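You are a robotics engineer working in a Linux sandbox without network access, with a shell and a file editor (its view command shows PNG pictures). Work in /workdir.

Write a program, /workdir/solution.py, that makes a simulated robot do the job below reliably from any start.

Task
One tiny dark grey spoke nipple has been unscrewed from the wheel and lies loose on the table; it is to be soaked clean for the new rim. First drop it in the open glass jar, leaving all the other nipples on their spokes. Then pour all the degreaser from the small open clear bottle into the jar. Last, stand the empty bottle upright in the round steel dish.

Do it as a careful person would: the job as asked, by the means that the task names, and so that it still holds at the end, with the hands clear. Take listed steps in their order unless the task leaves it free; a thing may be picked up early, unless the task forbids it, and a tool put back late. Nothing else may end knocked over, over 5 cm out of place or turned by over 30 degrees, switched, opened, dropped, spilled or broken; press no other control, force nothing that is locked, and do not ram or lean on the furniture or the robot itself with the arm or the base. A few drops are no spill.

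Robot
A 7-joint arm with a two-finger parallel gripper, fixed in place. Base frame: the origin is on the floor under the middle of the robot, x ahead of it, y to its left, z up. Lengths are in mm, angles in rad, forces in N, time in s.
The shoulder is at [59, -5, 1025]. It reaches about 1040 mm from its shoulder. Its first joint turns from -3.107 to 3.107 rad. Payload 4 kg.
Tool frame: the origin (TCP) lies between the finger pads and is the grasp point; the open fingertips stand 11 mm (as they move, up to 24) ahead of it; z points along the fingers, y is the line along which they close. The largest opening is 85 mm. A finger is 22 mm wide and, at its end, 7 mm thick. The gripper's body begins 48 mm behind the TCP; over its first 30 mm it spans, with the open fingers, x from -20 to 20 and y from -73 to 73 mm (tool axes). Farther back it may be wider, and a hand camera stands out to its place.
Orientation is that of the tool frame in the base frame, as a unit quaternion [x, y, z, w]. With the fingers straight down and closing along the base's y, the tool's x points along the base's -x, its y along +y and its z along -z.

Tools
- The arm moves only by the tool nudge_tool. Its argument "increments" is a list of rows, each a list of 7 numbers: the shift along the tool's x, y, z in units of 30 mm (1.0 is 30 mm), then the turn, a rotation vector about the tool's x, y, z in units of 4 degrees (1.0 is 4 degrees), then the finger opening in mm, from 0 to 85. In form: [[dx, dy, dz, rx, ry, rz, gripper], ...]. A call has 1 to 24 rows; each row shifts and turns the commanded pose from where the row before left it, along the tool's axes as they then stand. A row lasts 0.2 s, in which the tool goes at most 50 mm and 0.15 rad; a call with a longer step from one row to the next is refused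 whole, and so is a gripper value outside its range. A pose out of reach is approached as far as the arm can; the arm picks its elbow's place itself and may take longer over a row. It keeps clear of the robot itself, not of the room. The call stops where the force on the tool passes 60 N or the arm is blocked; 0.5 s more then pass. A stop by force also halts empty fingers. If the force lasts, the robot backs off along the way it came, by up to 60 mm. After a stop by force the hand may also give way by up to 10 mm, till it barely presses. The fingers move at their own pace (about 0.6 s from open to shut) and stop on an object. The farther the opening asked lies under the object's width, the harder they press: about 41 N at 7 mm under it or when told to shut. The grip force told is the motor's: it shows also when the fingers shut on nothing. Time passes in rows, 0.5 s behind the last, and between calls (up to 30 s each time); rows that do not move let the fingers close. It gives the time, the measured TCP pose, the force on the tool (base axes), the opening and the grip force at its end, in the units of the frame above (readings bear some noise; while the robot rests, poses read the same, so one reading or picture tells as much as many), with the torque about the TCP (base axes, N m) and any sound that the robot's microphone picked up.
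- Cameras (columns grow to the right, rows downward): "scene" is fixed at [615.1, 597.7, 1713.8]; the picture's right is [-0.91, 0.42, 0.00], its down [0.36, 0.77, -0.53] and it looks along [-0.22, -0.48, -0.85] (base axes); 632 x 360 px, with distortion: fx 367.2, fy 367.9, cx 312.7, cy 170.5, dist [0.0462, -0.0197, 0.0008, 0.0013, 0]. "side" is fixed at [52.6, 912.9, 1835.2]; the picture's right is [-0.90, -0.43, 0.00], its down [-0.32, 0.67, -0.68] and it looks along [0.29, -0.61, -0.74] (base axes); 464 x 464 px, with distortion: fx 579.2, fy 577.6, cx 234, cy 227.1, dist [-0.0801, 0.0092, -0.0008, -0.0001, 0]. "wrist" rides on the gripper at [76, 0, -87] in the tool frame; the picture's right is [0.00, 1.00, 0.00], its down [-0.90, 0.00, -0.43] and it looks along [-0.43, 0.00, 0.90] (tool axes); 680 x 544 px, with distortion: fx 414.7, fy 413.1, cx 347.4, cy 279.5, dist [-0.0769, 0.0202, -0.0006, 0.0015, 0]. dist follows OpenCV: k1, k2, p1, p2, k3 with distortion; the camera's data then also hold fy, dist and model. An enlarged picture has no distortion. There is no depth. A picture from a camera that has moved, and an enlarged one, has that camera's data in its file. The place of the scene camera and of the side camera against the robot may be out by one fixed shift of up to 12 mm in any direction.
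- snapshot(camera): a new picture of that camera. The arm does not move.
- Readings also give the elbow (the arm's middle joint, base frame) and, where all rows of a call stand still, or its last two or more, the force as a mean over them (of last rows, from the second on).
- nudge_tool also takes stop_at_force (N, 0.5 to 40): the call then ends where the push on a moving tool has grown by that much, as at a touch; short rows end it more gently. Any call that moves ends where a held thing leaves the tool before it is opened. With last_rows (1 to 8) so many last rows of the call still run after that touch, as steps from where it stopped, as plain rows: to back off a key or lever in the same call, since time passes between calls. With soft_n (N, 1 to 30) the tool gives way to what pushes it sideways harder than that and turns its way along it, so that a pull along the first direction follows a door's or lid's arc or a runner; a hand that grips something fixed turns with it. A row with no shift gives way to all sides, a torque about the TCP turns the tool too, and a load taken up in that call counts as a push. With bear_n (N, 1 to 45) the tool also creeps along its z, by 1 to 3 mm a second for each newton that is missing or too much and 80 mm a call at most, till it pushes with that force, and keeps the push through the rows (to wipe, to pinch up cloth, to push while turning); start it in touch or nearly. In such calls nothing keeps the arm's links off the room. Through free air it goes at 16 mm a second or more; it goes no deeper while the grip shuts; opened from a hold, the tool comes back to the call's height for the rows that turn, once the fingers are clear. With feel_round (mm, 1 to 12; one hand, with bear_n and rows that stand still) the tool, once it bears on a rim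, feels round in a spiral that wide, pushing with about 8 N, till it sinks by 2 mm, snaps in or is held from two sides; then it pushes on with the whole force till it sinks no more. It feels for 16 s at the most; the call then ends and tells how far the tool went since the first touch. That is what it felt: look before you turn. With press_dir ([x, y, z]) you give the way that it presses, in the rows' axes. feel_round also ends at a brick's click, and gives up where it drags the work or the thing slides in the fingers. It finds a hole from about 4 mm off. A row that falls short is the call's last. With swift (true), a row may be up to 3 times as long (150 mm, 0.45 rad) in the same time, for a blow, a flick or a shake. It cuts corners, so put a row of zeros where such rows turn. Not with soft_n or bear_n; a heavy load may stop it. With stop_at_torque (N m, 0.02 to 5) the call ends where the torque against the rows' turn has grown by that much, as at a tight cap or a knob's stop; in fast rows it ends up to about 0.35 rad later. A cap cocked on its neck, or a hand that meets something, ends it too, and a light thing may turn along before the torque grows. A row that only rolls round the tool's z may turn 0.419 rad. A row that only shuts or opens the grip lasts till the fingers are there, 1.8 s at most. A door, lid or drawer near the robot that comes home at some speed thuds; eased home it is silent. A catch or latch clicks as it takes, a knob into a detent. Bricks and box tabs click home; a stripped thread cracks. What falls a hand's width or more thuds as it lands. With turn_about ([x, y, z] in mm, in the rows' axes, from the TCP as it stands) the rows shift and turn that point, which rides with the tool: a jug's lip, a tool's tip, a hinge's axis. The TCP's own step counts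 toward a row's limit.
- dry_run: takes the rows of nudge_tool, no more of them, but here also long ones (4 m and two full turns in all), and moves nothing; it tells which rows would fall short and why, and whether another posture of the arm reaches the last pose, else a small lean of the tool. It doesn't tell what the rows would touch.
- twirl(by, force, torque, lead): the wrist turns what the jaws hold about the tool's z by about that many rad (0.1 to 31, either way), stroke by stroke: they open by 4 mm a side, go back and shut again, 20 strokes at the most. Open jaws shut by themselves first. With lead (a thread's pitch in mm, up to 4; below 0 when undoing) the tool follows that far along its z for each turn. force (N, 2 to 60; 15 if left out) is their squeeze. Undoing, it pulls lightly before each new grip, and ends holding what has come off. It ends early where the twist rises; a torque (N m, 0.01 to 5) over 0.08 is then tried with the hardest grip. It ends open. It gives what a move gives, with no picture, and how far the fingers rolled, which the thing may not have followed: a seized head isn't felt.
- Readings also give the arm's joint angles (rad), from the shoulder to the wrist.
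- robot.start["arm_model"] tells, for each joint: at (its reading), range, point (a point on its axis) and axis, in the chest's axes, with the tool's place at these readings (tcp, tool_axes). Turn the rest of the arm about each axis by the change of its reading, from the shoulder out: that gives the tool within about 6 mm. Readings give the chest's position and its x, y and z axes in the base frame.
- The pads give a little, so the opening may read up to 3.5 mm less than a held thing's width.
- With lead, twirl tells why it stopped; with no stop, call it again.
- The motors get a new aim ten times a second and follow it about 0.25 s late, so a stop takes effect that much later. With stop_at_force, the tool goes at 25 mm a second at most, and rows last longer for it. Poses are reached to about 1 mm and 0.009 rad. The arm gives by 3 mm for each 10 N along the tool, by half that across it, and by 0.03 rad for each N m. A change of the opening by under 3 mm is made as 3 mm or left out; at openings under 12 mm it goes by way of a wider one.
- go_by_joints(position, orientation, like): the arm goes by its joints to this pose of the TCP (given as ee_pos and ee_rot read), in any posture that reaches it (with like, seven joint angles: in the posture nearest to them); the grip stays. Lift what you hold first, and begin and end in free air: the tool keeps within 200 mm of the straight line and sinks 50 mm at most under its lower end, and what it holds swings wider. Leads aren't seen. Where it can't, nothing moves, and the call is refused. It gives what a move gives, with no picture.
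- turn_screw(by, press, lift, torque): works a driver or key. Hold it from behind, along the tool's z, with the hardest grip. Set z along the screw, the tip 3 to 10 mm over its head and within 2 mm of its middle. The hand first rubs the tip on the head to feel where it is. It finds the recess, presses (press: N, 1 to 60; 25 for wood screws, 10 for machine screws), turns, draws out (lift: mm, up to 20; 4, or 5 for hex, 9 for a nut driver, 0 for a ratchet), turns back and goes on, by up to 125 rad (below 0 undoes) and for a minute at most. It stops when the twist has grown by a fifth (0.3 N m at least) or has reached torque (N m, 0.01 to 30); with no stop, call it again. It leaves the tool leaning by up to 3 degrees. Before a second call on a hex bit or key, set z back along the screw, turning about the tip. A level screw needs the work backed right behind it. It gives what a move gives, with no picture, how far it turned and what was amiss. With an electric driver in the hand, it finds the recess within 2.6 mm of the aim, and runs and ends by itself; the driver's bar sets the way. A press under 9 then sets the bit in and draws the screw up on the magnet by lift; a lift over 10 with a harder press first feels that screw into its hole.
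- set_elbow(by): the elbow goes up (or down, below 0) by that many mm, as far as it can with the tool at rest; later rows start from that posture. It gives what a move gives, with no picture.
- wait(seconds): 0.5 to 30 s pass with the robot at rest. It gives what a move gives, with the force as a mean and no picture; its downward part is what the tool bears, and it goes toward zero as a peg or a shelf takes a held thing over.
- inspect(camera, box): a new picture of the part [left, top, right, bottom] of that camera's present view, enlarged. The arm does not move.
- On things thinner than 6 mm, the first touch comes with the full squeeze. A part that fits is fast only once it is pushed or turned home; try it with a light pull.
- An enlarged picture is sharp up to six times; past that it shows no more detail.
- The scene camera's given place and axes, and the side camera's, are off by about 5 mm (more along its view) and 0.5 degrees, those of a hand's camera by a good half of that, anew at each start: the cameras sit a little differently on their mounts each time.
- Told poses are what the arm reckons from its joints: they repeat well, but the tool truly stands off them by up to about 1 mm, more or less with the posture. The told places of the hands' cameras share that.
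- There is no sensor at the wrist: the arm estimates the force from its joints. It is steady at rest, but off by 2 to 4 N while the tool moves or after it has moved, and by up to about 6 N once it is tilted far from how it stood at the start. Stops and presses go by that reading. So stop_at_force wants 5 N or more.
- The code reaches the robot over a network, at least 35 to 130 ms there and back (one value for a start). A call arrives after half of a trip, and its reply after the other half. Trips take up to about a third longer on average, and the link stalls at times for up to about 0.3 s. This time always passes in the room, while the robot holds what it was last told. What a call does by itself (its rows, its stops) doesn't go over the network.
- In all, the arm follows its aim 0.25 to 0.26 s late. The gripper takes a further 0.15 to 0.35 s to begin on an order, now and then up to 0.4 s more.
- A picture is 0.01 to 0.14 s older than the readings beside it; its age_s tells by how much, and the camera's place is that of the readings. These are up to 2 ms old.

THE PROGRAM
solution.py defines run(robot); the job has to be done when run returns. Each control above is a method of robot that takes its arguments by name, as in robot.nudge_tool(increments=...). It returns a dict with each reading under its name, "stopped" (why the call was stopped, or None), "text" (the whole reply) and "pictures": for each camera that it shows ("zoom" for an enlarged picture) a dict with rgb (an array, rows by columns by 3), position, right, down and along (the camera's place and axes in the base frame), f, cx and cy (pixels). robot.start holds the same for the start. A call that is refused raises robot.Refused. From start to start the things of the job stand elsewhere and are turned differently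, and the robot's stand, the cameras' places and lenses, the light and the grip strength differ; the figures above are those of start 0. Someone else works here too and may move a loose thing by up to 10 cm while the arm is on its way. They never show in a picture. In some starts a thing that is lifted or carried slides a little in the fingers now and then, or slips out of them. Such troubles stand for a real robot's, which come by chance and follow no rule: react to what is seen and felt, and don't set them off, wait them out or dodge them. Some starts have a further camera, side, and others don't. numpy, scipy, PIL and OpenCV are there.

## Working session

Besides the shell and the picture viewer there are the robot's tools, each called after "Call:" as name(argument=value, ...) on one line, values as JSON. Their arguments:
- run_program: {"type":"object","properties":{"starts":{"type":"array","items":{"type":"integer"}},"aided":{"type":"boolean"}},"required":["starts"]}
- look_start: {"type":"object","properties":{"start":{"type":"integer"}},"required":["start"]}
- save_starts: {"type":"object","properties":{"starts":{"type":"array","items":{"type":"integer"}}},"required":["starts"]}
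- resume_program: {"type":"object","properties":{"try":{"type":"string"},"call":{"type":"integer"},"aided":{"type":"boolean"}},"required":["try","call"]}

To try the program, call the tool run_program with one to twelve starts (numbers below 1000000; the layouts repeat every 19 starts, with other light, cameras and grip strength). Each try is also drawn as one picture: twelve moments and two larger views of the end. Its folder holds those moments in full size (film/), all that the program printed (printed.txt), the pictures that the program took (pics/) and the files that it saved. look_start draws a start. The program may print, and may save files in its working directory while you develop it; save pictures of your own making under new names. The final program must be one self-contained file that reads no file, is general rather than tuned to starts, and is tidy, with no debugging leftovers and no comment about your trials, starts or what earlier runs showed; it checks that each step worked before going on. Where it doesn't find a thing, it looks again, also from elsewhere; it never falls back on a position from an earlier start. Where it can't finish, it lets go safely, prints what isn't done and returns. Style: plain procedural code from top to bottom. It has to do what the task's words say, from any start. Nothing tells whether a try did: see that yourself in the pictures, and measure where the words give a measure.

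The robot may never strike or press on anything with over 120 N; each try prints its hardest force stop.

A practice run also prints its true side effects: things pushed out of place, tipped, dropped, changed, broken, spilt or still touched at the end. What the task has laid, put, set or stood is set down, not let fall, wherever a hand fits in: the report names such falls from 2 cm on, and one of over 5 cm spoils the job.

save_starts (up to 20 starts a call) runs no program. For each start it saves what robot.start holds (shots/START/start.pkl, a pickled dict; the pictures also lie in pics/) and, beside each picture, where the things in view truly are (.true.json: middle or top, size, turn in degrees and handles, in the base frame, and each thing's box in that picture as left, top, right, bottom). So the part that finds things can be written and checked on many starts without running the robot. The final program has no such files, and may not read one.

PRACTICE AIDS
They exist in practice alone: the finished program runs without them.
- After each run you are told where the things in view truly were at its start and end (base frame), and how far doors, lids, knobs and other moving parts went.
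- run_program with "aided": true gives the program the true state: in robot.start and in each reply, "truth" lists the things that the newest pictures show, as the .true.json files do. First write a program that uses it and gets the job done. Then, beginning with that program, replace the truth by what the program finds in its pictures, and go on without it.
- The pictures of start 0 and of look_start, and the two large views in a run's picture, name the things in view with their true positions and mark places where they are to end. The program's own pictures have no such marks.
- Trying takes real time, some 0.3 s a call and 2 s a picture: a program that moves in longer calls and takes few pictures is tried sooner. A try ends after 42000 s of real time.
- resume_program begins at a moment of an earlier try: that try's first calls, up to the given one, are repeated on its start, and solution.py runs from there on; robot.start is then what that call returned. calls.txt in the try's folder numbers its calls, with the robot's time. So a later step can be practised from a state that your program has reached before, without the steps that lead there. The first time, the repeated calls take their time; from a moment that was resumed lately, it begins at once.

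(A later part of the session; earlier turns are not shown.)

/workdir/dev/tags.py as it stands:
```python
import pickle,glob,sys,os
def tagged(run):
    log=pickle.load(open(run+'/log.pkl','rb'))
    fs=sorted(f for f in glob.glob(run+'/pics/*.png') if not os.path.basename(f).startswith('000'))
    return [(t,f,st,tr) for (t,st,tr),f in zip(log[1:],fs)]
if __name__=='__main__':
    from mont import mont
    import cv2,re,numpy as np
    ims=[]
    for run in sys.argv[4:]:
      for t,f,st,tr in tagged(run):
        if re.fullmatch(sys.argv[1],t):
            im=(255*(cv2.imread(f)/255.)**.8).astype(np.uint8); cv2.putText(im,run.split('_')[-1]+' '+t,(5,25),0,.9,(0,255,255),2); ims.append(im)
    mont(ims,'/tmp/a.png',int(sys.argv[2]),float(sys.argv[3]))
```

Call:
run_program(starts=[4,6,7,8,9,11,12,13], aided=true)

```text
start 4: the program ran to its end; ended at 145 s after 98 calls; force stops 0; side effects: none; picture: runs/008_start4/film.png
truly, at the start (base frame, mm): spoke nipple middle [558.0, 174.0, 757.0], turned -11.0 degrees; glass jar middle [477.0, -3.0, 801.0], turned -84.0 degrees; bottle of degreaser middle [422.0, -238.0, 829.0], turned -63.0 degrees; nipple dish top [422.0, 265.0, 764.0], turned -61.0 degrees
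truly, at the end (base frame, mm): glass jar middle [477.0, -3.0, 801.0], turned -84.0 degrees; bottle of degreaser middle [422.0, 266.0, 843.0], turned -4.0 degrees; nipple dish top [422.0, 265.0, 764.0], turned -61.0 degrees; steel parts dish middle [422.0, 265.0, 771.0], turned -61.0 degrees; flat screwdriver middle [780.0, -208.0, 760.0], turned -14.0 degrees; spoke 6 anticlockwise of the valve hole middle [805.0, 259.0, 867.0], turned to -0.0 degrees (shut 0.0, open 25.0); spoke 8 anticlockwise of the valve hole middle [818.0, 249.0, 868.0], turned to 0.0 degrees (shut 0.0, open 25.0); spoke 7 anticlockwise of the valve hole middle [814.0, 242.0, 842.0], turned to 0.0 degrees (shut 0.0, open 25.0); spoke 5 anticlockwise of the valve hole middle [774.0, 292.0, 842.0], turned to 0.0 degrees (shut 0.0, open 25.0); spoke 9 anticlockwise of the valve hole middle [828.0, 234.0, 836.0], turned to 0.0 degrees (shut 0.0, open 25.0); spoke 4 anticlockwise of the valve hole middle [778.0, 317.0, 867.0], turned to -0.0 degrees (shut 0.0, open 25.0)
truly, parts that move: spoke 6 anticlockwise of the valve hole turns from 0 (shut) to 25 (open) degrees: -0 at the start, -0 to -0 on the way, -0 at the end; spoke 8 anticlockwise of the valve hole turns from 0 (shut) to 25 (open) degrees: 0 at the start, 0 to 0 on the way, 0 at the end; spoke 4 anticlockwise of the valve hole turns from 0 (shut) to 25 (open) degrees: -0 at the start, -0 to -0 on the way, -0 at the end; spoke 5 anticlockwise of the valve hole turns from 0 (shut) to 25 (open) degrees: 0 at the start, 0 to 0 on the way, 0 at the end; spoke 7 anticlockwise of the valve hole turns from 0 (shut) to 25 (open) degrees: 0 at the start, 0 to 0 on the way, 0 at the end; spoke 2 anticlockwise of the valve hole turns from 0 (shut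) to 25 (open) degrees: -0 at the start, -0 to -0 on the way, -0 at the end; spoke 9 anticlockwise of the valve hole turns from 0 (shut) to 25 (open) degrees: 0 at the start, 0 to 0 on the way, 0 at the end; spoke 10 anticlockwise of the valve hole turns from 0 (shut) to 25 (open) degrees: 0 at the start, 0 to 0 on the way, 0 at the end

start 6: the program ran to its end; ended at 153 s after 98 calls; force stops 0; side effects: none; picture: runs/008_start6/film.png
truly, at the start (base frame, mm): spoke nipple middle [594.0, 21.0, 757.0], turned -98.0 degrees; glass jar middle [582.0, 168.0, 801.0], turned -110.0 degrees; bottle of degreaser middle [432.0, -225.0, 829.0], turned 4.0 degrees; nipple dish top [522.0, 640.0, 764.0], turned 29.0 degrees
truly, at the end (base frame, mm): glass jar middle [582.0, 168.0, 801.0], turned -110.0 degrees; bottle of degreaser middle [522.0, 640.0, 843.0], turned 43.0 degrees; nipple dish top [522.0, 640.0, 764.0], turned 29.0 degrees; spoke 5 anticlockwise of the valve hole middle [824.0, 342.0, 842.0], turned to 0.0 degrees (shut 0.0, open 25.0); spoke 6 anticlockwise of the valve hole middle [855.0, 309.0, 867.0], turned to -0.0 degrees (shut 0.0, open 25.0); spoke 3 anticlockwise of the valve hole middle [821.0, 358.0, 842.0], turned to -0.0 degrees (shut 0.0, open 25.0); spoke 8 anticlockwise of the valve hole middle [868.0, 299.0, 868.0], turned to 0.0 degrees (shut 0.0, open 25.0); spoke 4 anticlockwise of the valve hole middle [828.0, 367.0, 867.0], turned to -0.0 degrees (shut 0.0, open 25.0); spoke 7 anticlockwise of the valve hole middle [864.0, 292.0, 842.0], turned to 0.0 degrees (shut 0.0, open 25.0); spoke 2 anticlockwise of the valve hole middle [827.0, 383.0, 862.0], turned to -0.0 degrees (shut 0.0, open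 25.0); spoke 9 anticlockwise of the valve hole middle [878.0, 284.0, 836.0], turned to 0.0 degrees (shut 0.0, open 25.0); spoke 1 anticlockwise of the valve hole middle [833.0, 419.0, 825.0], turned to -0.0 degrees (shut 0.0, open 25.0); spoke 10 anticlockwise of the valve hole middle [928.0, 283.0, 850.0], turned to 0.0 degrees (shut 0.0, open 25.0); spoke 27 anticlockwise of the valve hole middle [843.0, 432.0, 822.0], turned to -0.0 degrees (shut 0.0, open 25.0); spoke 12 anticlockwise of the valve hole middle [944.0, 286.0, 848.0], turned to 0.0 degrees (shut 0.0, open 25.0); spoke 28 anticlockwise of the valve hole middle [853.0, 439.0, 846.0], turned to -0.0 degrees (shut 0.0, open 25.0)
truly, parts that move: spoke 6 anticlockwise of the valve hole turns from 0 (shut) to 25 (open) degrees: -0 at the start, -0 to -0 on the way, -0 at the end; spoke 8 anticlockwise of the valve hole turns from 0 (shut) to 25 (open) degrees: 0 at the start, 0 to 0 on the way, 0 at the end; spoke 5 anticlockwise of the valve hole turns from 0 (shut) to 25 (open) degrees: 0 at the start, 0 to 0 on the way, 0 at the end; spoke 7 anticlockwise of the valve hole turns from 0 (shut) to 25 (open) degrees: 0 at the start, 0 to 0 on the way, 0 at the end; spoke 4 anticlockwise of the valve hole turns from 0 (shut) to 25 (open) degrees: -0 at the start, -0 to -0 on the way, -0 at the end; spoke 3 anticlockwise of the valve hole turns from 0 (shut) to 25 (open) degrees: -0 at the start, -0 to -0 on the way, -0 at the end; spoke 9 anticlockwise of the valve hole turns from 0 (shut) to 25 (open) degrees: 0 at the start, 0 to 0 on the way, 0 at the end; spoke 2 anticlockwise of the valve hole turns from 0 (shut) to 25 (open) degrees: -0 at the start, -0 to -0 on the way, -0 at the end

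start 7: the program ran to its end; ended at 152 s after 107 calls; force stops 0; side effects: wheel was pushed out of place; picture: runs/008_start7/film.png
truly, at the start (base frame, mm): spoke nipple middle [433.0, 283.0, 757.0], turned -57.0 degrees; glass jar middle [537.0, 134.0, 801.0], turned -9.0 degrees; bottle of degreaser middle [561.0, -8.0, 829.0], turned 113.0 degrees; nipple dish top [427.0, 535.0, 764.0], turned 172.0 degrees; steel parts dish middle [427.0, 535.0, 771.0], turned 172.0 degrees
truly, at the end (base frame, mm): spoke nipple middle [433.0, 283.0, 757.0], turned -57.0 degrees; glass jar middle [537.0, 134.0, 801.0], turned -9.0 degrees; bottle of degreaser middle [428.0, 535.0, 843.0], turned 144.0 degrees; nipple dish top [427.0, 535.0, 764.0], turned 172.0 degrees; spoke 8 anticlockwise of the valve hole middle [730.0, 223.0, 812.0], turned to -0.0 degrees (shut 0.0, open 25.0); spoke 6 anticlockwise of the valve hole middle [720.0, 235.0, 807.0], turned to -0.0 degrees (shut 0.0, open 25.0); spoke 4 anticlockwise of the valve hole middle [698.0, 295.0, 809.0], turned to 0.3 degrees (shut 0.0, open 25.0); spoke 2 anticlockwise of the valve hole middle [700.0, 311.0, 809.0], turned to -0.0 degrees (shut 0.0, open 25.0); spoke 7 anticlockwise of the valve hole middle [742.0, 223.0, 788.0], turned to -0.0 degrees (shut 0.0, open 25.0); spoke 5 anticlockwise of the valve hole middle [710.0, 278.0, 780.0], turned to -0.0 degrees (shut 0.0, open 25.0); spoke 9 anticlockwise of the valve hole middle [756.0, 215.0, 789.0], turned to -0.0 degrees (shut 0.0, open 25.0); spoke 3 anticlockwise of the valve hole middle [707.0, 294.0, 783.0], turned to 0.1 degrees (shut 0.0, open 25.0); wheel axle middle [788.0, 293.0, 827.0], turned to -113.1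 degrees (shut 0.0, open 360.0); spoke 28 anticlockwise of the valve hole middle [731.0, 365.0, 829.0], turned to 0.0 degrees (shut 0.0, open 25.0); worn rim middle [789.0, 293.0, 825.0], turned 133.0 degrees; spoked wheel middle [790.0, 293.0, 822.0], turned 133.0 degrees
truly, parts that move: spoke 2 anticlockwise of the valve hole turns from 0 (shut) to 25 (open) degrees: -0 at the start, -0 to -0 on the way, -0 at the end; spoke 4 anticlockwise of the valve hole turns from 0 (shut) to 25 (open) degrees: -0 at the start, -0 to 0.3 on the way, 0.3 at the end; spoke 3 anticlockwise of the valve hole turns from 0 (shut) to 25 (open) degrees: -0 at the start, -0.1 to 0.1 on the way, 0.1 at the end; spoke 5 anticlockwise of the valve hole turns from 0 (shut) to 25 (open) degrees: 0 at the start, 0 to 0 on the way, -0 at the end; spoke 6 anticlockwise of the valve hole turns from 0 (shut) to 25 (open) degrees: -0 at the start, -0 to -0 on the way, -0 at the end; spoke 8 anticlockwise of the valve hole turns from 0 (shut) to 25 (open) degrees: 0 at the start, 0 to 0 on the way, -0 at the end; spoke 1 anticlockwise of the valve hole turns from 0 (shut) to 25 (open) degrees: -0 at the start, -0 to -0 on the way, -0 at the end; spoke 7 anticlockwise of the valve hole turns from 0 (shut) to 25 (open) degrees: 0 at the start, 0 to 0 on the way, -0 at the end

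start 8: the program ran to its end; ended at 147 s after 98 calls; force stops 0; side effects: none; picture: runs/008_start8/film.png
truly, at the start (base frame, mm): spoke nipple middle [486.0, 221.0, 757.0], turned 156.0 degrees; glass jar middle [492.0, -23.0, 801.0], turned 19.0 degrees; bottle of degreaser middle [449.0, -266.0, 829.0], turned -147.0 degrees; nipple dish top [527.0, 555.0, 764.0], turned 33.0 degrees
truly, at the end (base frame, mm): glass jar middle [492.0, -23.0, 801.0], turned 19.0 degrees; bottle of degreaser middle [528.0, 555.0, 843.0], turned -98.0 degrees; nipple dish top [527.0, 555.0, 764.0], turned 33.0 degrees; flat screwdriver middle [830.0, -208.0, 760.0], turned -14.0 degrees
truly, parts that move: spoke 4 anticlockwise of the valve hole turns from 0 (shut) to 25 (open) degrees: -0 at the start, -0 to -0 on the way, -0 at the end; spoke 2 anticlockwise of the valve hole turns from 0 (shut) to 25 (open) degrees: -0 at the start, -0 to -0 on the way, -0 at the end; spoke 3 anticlockwise of the valve hole turns from 0 (shut) to 25 (open) degrees: -0 at the start, -0 to -0 on the way, -0 at the end; spoke 5 anticlockwise of the valve hole turns from 0 (shut) to 25 (open) degrees: 0 at the start, 0 to 0 on the way, 0 at the end; spoke 6 anticlockwise of the valve hole turns from 0 (shut) to 25 (open) degrees: -0 at the start, -0 to -0 on the way, -0 at the end; spoke 1 anticlockwise of the valve hole turns from 0 (shut) to 25 (open) degrees: -0 at the start, -0 to -0 on the way, -0 at the end; spoke 8 anticlockwise of the valve hole turns from 0 (shut) to 25 (open) degrees: 0 at the start, 0 to 0 on the way, 0 at the end; spoke 28 anticlockwise of the valve hole turns from 0 (shut) to 25 (open) degrees: -0 at the start, -0 to -0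 on the way, -0 at the end

start 9: the program ran to its end; ended at 139 s after 98 calls; force stops 0; side effects: none; picture: runs/008_start9/film.png
truly, at the start (base frame, mm): spoke nipple middle [561.0, 185.0, 757.0], turned 43.0 degrees; glass jar middle [690.0, 67.0, 801.0], turned -31.0 degrees; bottle of degreaser middle [579.0, -98.0, 829.0], turned -151.0 degrees; nipple dish top [623.0, 290.0, 764.0], turned -93.0 degrees
truly, at the end (base frame, mm): glass jar middle [690.0, 67.0, 801.0], turned -31.0 degrees; bottle of degreaser middle [624.0, 290.0, 843.0], turned -143.0 degrees; nipple dish top [623.0, 290.0, 764.0], turned -93.0 degrees; steel parts dish middle [623.0, 290.0, 771.0], turned -93.0 degrees; flat screwdriver middle [881.0, -108.0, 760.0], turned -14.0 degrees; spanner middle [785.0, -250.0, 754.0], turned -78.0 degrees; axle nut middle [890.0, -185.0, 754.0], turned -90.0 degrees; spoke 8 anticlockwise of the valve hole middle [918.0, 350.0, 868.0], turned to 0.0 degrees (shut 0.0, open 25.0); spoke 9 anticlockwise of the valve hole middle [928.0, 335.0, 836.0], turned to 0.0 degrees (shut 0.0, open 25.0)
truly, parts that move: spoke 8 anticlockwise of the valve hole turns from 0 (shut) to 25 (open) degrees: 0 at the start, 0 to 0 on the way, 0 at the end; spoke 9 anticlockwise of the valve hole turns from 0 (shut) to 25 (open) degrees: 0 at the start, 0 to 0 on the way, 0 at the end; spoke 6 anticlockwise of the valve hole turns from 0 (shut) to 25 (open) degrees: -0 at the start, -0 to -0 on the way, -0 at the end; spoke 5 anticlockwise of the valve hole turns from 0 (shut) to 25 (open) degrees: 0 at the start, 0 to 0 on the way, 0 at the end; spoke 10 anticlockwise of the valve hole turns from 0 (shut) to 25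 (open) degrees: 0 at the start, 0 to 0 on the way, 0 at the end; spoke 3 anticlockwise of the valve hole turns from 0 (shut) to 25 (open) degrees: -0 at the start, -0 to -0 on the way, -0 at the end; spoke 4 anticlockwise of the valve hole turns from 0 (shut) to 25 (open) degrees: -0 at the start, -0 to -0 on the way, -0 at the end; spoke 12 anticlockwise of the valve hole turns from 0 (shut) to 25 (open) degrees: 0 at the start, 0 to 0 on the way, 0 at the end

start 11: the program ran to its end; ended at 137 s after 98 calls; force stops 0; side effects: none; picture: runs/008_start11/film.png
truly, at the start (base frame, mm): glass jar middle [697.0, -62.0, 801.0], turned 62.0 degrees; bottle of degreaser middle [574.0, -160.0, 829.0], turned 114.0 degrees; nipple dish top [568.0, 487.0, 764.0], turned 37.0 degrees
truly, at the end (base frame, mm): glass jar middle [697.0, -62.0, 801.0], turned 62.0 degrees; bottle of degreaser middle [568.0, 488.0, 843.0], turned 145.0 degrees; nipple dish top [568.0, 487.0, 764.0], turned 37.0 degrees; flat screwdriver middle [880.0, -208.0, 760.0], turned -14.0 degrees; spanner middle [785.0, -350.0, 754.0], turned -78.0 degrees; axle nut middle [890.0, -285.0, 754.0], turned -90.0 degrees; spoke 6 anticlockwise of the valve hole middle [905.0, 259.0, 867.0], turned to -0.0 degrees (shut 0.0, open 25.0); spoke 7 anticlockwise of the valve hole middle [914.0, 242.0, 842.0], turned to 0.0 degrees (shut 0.0, open 25.0); spoke 8 anticlockwise of the valve hole middle [918.0, 249.0, 868.0], turned to 0.0 degrees (shut 0.0, open 25.0); spoke 9 anticlockwise of the valve hole middle [928.0, 234.0, 836.0], turned to 0.0 degrees (shut 0.0, open 25.0); spoke 5 anticlockwise of the valve hole middle [874.0, 292.0, 842.0], turned to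 0.0 degrees (shut 0.0, open 25.0); spoke 3 anticlockwise of the valve hole middle [871.0, 308.0, 842.0], turned to -0.0 degrees (shut 0.0, open 25.0)
truly, parts that move: spoke 4 anticlockwise of the valve hole turns from 0 (shut) to 25 (open) degrees: -0 at the start, -0 to -0 on the way, -0 at the end; spoke 2 anticlockwise of the valve hole turns from 0 (shut) to 25 (open) degrees: -0 at the start, -0 to -0 on the way, -0 at the end; spoke 3 anticlockwise of the valve hole turns from 0 (shut) to 25 (open) degrees: -0 at the start, -0 to -0 on the way, -0 at the end; spoke 5 anticlockwise of the valve hole turns from 0 (shut) to 25 (open) degrees: 0 at the start, 0 to 0 on the way, 0 at the end; spoke 6 anticlockwise of the valve hole turns from 0 (shut) to 25 (open) degrees: -0 at the start, -0 to -0 on the way, -0 at the end; spoke 1 anticlockwise of the valve hole turns from 0 (shut) to 25 (open) degrees: -0 at the start, -0 to -0 on the way, -0 at the end; spoke 8 anticlockwise of the valve hole turns from 0 (shut) to 25 (open) degrees: 0 at the start, 0 to 0 on the way, 0 at the end; spoke 7 anticlockwise of the valve hole turns from 0 (shut) to 25 (open) degrees: 0 at the start, 0 to 0 on the way, 0 at the end

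start 12: the program ran to its end; ended at 140 s after 98 calls; force stops 0; side effects: none; picture: runs/008_start12/film.png
truly, at the start (base frame, mm): glass jar middle [506.0, 51.0, 801.0], turned -6.0 degrees; bottle of degreaser middle [611.0, 2.0, 829.0], turned 180.0 degrees; nipple dish top [584.0, 447.0, 764.0], turned -90.0 degrees
truly, at the end (base frame, mm): glass jar middle [506.0, 51.0, 801.0], turned -6.0 degrees; bottle of degreaser middle [584.0, 447.0, 843.0], turned -170.0 degrees; nipple dish top [584.0, 447.0, 764.0], turned -90.0 degrees
truly, parts that move: spoke 4 anticlockwise of the valve hole turns from 0 (shut) to 25 (open) degrees: -0 at the start, -0 to -0 on the way, -0 at the end; spoke 2 anticlockwise of the valve hole turns from 0 (shut) to 25 (open) degrees: -0 at the start, -0 to -0 on the way, -0 at the end; spoke 3 anticlockwise of the valve hole turns from 0 (shut) to 25 (open) degrees: -0 at the start, -0 to -0 on the way, -0 at the end; spoke 5 anticlockwise of the valve hole turns from 0 (shut) to 25 (open) degrees: 0 at the start, 0 to 0 on the way, 0 at the end; spoke 6 anticlockwise of the valve hole turns from 0 (shut) to 25 (open) degrees: -0 at the start, -0 to -0 on the way, -0 at the end; spoke 8 anticlockwise of the valve hole turns from 0 (shut) to 25 (open) degrees: 0 at the start, 0 to 0 on the way, 0 at the end; spoke 7 anticlockwise of the valve hole turns from 0 (shut) to 25 (open) degrees: 0 at the start, 0 to 0 on the way, 0 at the end; spoke 9 anticlockwise of the valve hole turns from 0 (shut) to 25 (open) degrees: 0 at the start, 0 to 0 on the way, 0 at the end

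start 13: the program ran to its end; ended at 144 s after 98 calls; force stops 0; side effects: none; picture: runs/008_start13/film.png
truly, at the start (base frame, mm): glass jar middle [696.0, -6.0, 801.0], turned 89.0 degrees; bottle of degreaser middle [562.0, 49.0, 829.0], turned -75.0 degrees; nipple dish top [528.0, 446.0, 764.0], turned 176.0 degrees
truly, at the end (base frame, mm): glass jar middle [696.0, -6.0, 801.0], turned 89.0 degrees; bottle of degreaser middle [528.0, 447.0, 843.0], turned -51.0 degrees; nipple dish top [528.0, 446.0, 764.0], turned 176.0 degrees; flat screwdriver middle [881.0, -208.0, 760.0], turned -14.0 degrees; spoke 6 anticlockwise of the valve hole middle [905.0, 259.0, 867.0], turned to -0.0 degrees (shut 0.0, open 25.0); spoke 8 anticlockwise of the valve hole middle [918.0, 250.0, 868.0], turned to 0.0 degrees (shut 0.0, open 25.0); spoke 7 anticlockwise of the valve hole middle [914.0, 242.0, 842.0], turned to 0.0 degrees (shut 0.0, open 25.0); spoke 9 anticlockwise of the valve hole middle [928.0, 235.0, 836.0], turned to 0.0 degrees (shut 0.0, open 25.0); spoke 5 anticlockwise of the valve hole middle [874.0, 293.0, 842.0], turned to 0.0 degrees (shut 0.0, open 25.0); spoke 3 anticlockwise of the valve hole middle [871.0, 308.0, 842.0], turned to -0.0 degrees (shut 0.0, open 25.0); spoke 4 anticlockwise of the valve hole middle [878.0, 318.0, 867.0], turned to -0.0 degrees (shut 0.0, open 25.0); spoke 2 anticlockwise of the valve hole middle [877.0, 333.0, 862.0], turned to -0.0 degrees (shut 0.0, open 25.0); spoke 10 anticlockwise of the valve hole middle [978.0, 233.0, 850.0], turned to 0.0 degrees (shut 0.0, open 25.0); axle nut middle [890.0, -285.0, 754.0], turned -90.0 degrees; spanner middle [785.0, -350.0, 754.0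], turned -78.0 degrees; spoke 12 anticlockwise of the valve hole middle [994.0, 237.0, 848.0], turned to 0.0 degrees (shut 0.0, open 25.0)
truly, parts that move: spoke 4 anticlockwise of the valve hole turns from 0 (shut) to 25 (open) degrees: -0 at the start, -0 to -0 on the way, -0 at the end; spoke 2 anticlockwise of the valve hole turns from 0 (shut) to 25 (open) degrees: -0 at the start, -0 to -0 on the way, -0 at the end; spoke 3 anticlockwise of the valve hole turns from 0 (shut) to 25 (open) degrees: -0 at the start, -0 to -0 on the way, -0 at the end; spoke 5 anticlockwise of the valve hole turns from 0 (shut) to 25 (open) degrees: 0 at the start, 0 to 0 on the way, 0 at the end; spoke 6 anticlockwise of the valve hole turns from 0 (shut) to 25 (open) degrees: -0 at the start, -0 to -0 on the way, -0 at the end; spoke 1 anticlockwise of the valve hole turns from 0 (shut) to 25 (open) degrees: -0 at the start, -0 to -0 on the way, -0 at the end; spoke 8 anticlockwise of the valve hole turns from 0 (shut) to 25 (open) degrees: 0 at the start, 0 to 0 on the way, 0 at the end; spoke 7 anticlockwise of the valve hole turns from 0 (shut) to 25 (open) degrees: 0 at the start, 0 to 0 on the way, 0 at the end
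```

```bash
cd /workdir; grep -H -E 'MOVED|REFUSED|out of reach|left|slip' runs/008*/dbg.txt | grep -v pour_ | cut -c1-200 | head -20; for r in runs/008*; do echo $r $(grep -o ' w [0-9.]*' $r/dbg.txt | uniq | tr -d 'w\n') $(grep 'TRUE nipple' $r/dbg.txt | tail -1 | cut -c1-80); done; python3 dev/tags.py survey 5 0.56 runs/007_start0 runs/008_start7 runs/008_start12 runs/007_start5
```

```text
runs/008_start4/dbg.txt:MOVED nipple [711. 359. 750.] [558. 174. 757.] survey
runs/008_start4/dbg.txt:MOVED nipple [711. 359. 750.] [558. 174. 757.] survey
runs/008_start7/dbg.txt:MOVED nipple [712. 290. 750.] [433. 283. 757.] survey
runs/008_start7/dbg.txt:MOVED nipple [711. 359. 750.] [433. 283. 757.] survey
runs/008_start7/dbg.txt:MOVED nipple [711. 359. 750.] [433. 283. 757.] survey
runs/008_start7/dbg.txt:MOVED nipple [711. 359. 750.] [433. 283. 757.] over_jar
runs/008_start7/dbg.txt:  mv [711.0, 359.0, 965.0, 28.9, 90.0] err [-34.1, -39.7, 3.1, -2.1, -0.7] None 24.8 q [0.49, 1.19, 0.64, 0.05, -0.63, 1.9, 0.01] w 24.8 F [-0.1, 0.1, 1.6] ['out of reach, appr
runs/008_start7/dbg.txt:  mv [711.0, 359.0, 810.0, 28.9, 90.0] err [-15.3, -16.3, 63.3, -1.0, -0.8] None 29.1 q [0.51, 1.33, 0.9, 0.03, -0.9, 1.78, 0.0] w 24.8 F [-0.2, -0.6, 0.8] ['out of reach, appr
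runs/008_start7/dbg.txt:MOVED nipple [711. 359. 750.] [675. 367. 768.] nip_low
runs/008_start7/dbg.txt:MOVED nipple [675. 367. 750.] [664. 298. 774.] nip_low
runs/008_start7/dbg.txt:MOVED nipple [664. 298. 750.] [691. 400. 770.] nip_low
runs/008_start7/dbg.txt:MOVED nipple [691. 400. 750.] [675. 368. 768.] nip_low_z
runs/008_start7/dbg.txt:MOVED nipple [675. 368. 750.] [665. 299. 777.] nip_low_z
runs/008_start7/dbg.txt:MOVED nipple [665. 299. 750.] [691. 400. 768.] nip_low_z
runs/008_start7/dbg.txt:  mv [711.0, 359.0, 965.0, 28.9, 90.0] err [-15.4, -17.0, -86.4, -1.0, -0.9] None 30.2 q [0.51, 1.33, 0.9, 0.03, -0.9, 1.78, 0.0] w 24.8 F [-0.4, -0.6, -0.2] ['out of reach, ap
runs/008_start7/dbg.txt:  mv [691.0, 400.0, 965.0, 32.4, 90.0] err [2.8, -55.4, -82.8, -4.1, -0.9] None 31.8 q [0.52, 1.31, 0.93, 0.06, -0.92, 1.78, 0.02] w 24.8 F [0.1, 0.1, 0.8] ['out of reach, appr
runs/008_start7/dbg.txt:MOVED nipple [691. 400. 750.] [674. 363. 779.] nip_high
runs/008_start7/dbg.txt:MOVED nipple [674. 363. 750.] [690. 394. 787.] nip_high
runs/008_start7/dbg.txt:MOVED nipple [690. 394. 750.] [712. 420. 797.] nip_high
runs/008_start7/dbg.txt:MOVED nipple [712. 420. 750.] [664. 294. 769.] nip_high
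runs/008_start11 85.3 24.4 5.7 20.0 85.3 55.6 85.3 TRUE nipple {'centre': [697.0, -63.0, 761.0], 'yaw': -107.0, 'tilt': 0, 'foot
runs/008_start12 85.2 24.0 5.2 20.0 85.2 54.8 54.5 85.2 TRUE nipple {'centre': [515.0, 36.0, 757.0], 'yaw': -146.0, 'tilt': 87, 'foot
runs/008_start13 85.3 24.4 5.7 20.0 84.8 54.9 54.1 54.3 54.1 54.3 85.3 TRUE nipple {'centre': [697.0, -7.0, 761.0], 'yaw': -169.0, 'tilt': 0, 'foot_
runs/008_start4 85.1 24.0 5.6 20.0 85.1 54.7 55.2 84.8 TRUE nipple {'centre': [476.0, -3.0, 761.0], 'yaw': -10.0, 'tilt': 0, 'foot_t
runs/008_start6 85.1 24.1 5.6 19.9 85.1 56.0 55.7 55.2 85.1 TRUE nipple {'centre': [578.0, 173.0, 757.0], 'yaw': 28.0, 'tilt': 87, 'foot_
runs/008_start7 85.2 24.8 26.8 2.4 0.0 20.0 85.2 55.2 85.2 TRUE nipple {'centre': [647.0, 348.0, 780.0], 'yaw': -169.0, 'tilt': 109, 'fo
runs/008_start8 85.2 23.6 5.6 20.1 85.2 55.9 85.2 TRUE nipple {'centre': [490.0, -12.0, 757.0], 'yaw': -167.0, 'tilt': 87, 'foo
runs/008_start9 85.1 24.5 5.6 20.0 85.1 55.6 56.0 85.1 TRUE nipple {'centre': [690.0, 67.0, 761.0], 'yaw': -19.0, 'tilt': 0, 'foot_t
```

View /tmp/a.png

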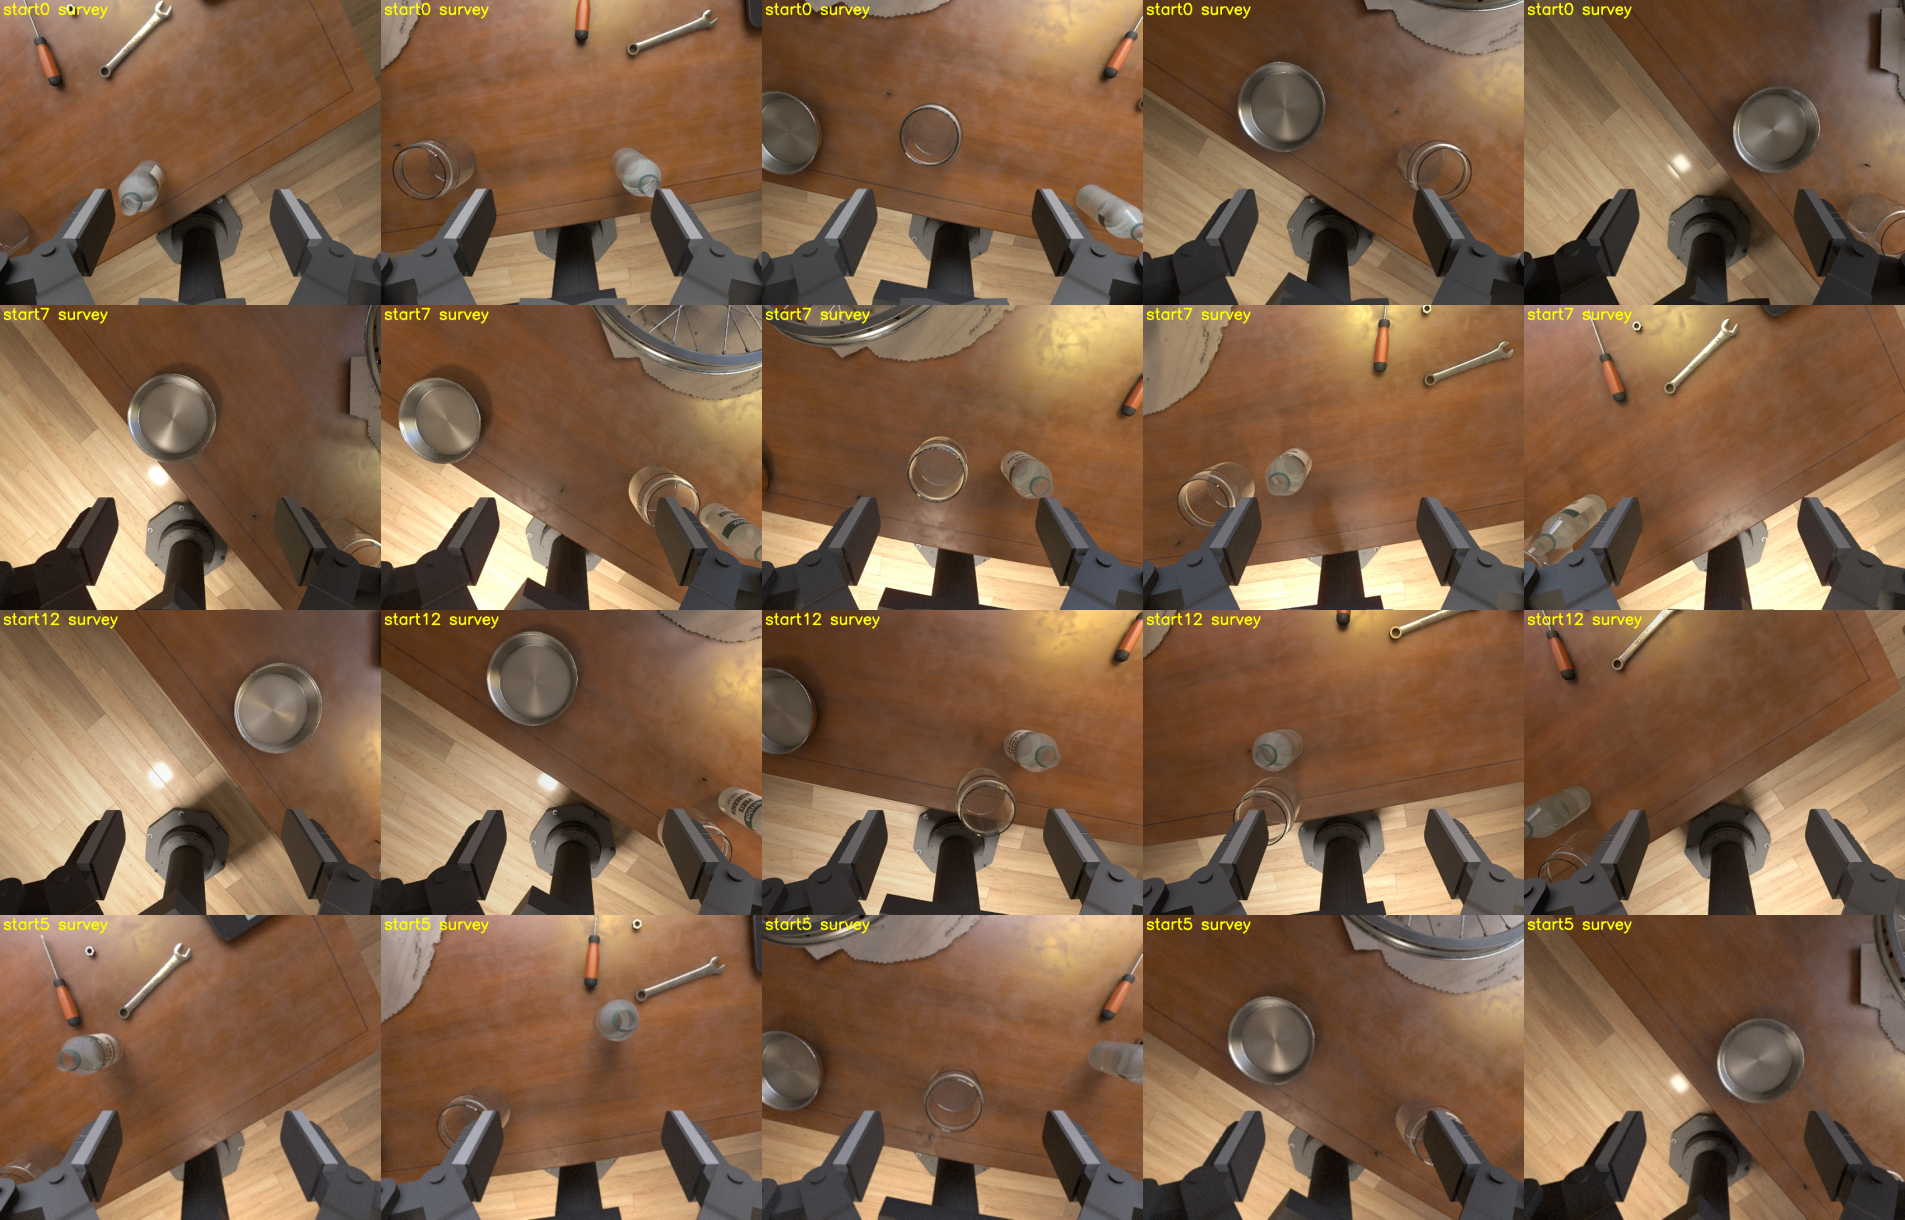

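```bash
cd /workdir
python3 dev/tags.py 'nip_high_z|nip_low_z|nip_at_z|nip_held_z|jar_in_z|jar_end_z' 6 0.45 runs/007_start2 runs/007_start5 runs/008_start12 runs/008_start6 runs/008_start9
```

```text
(no output)
```

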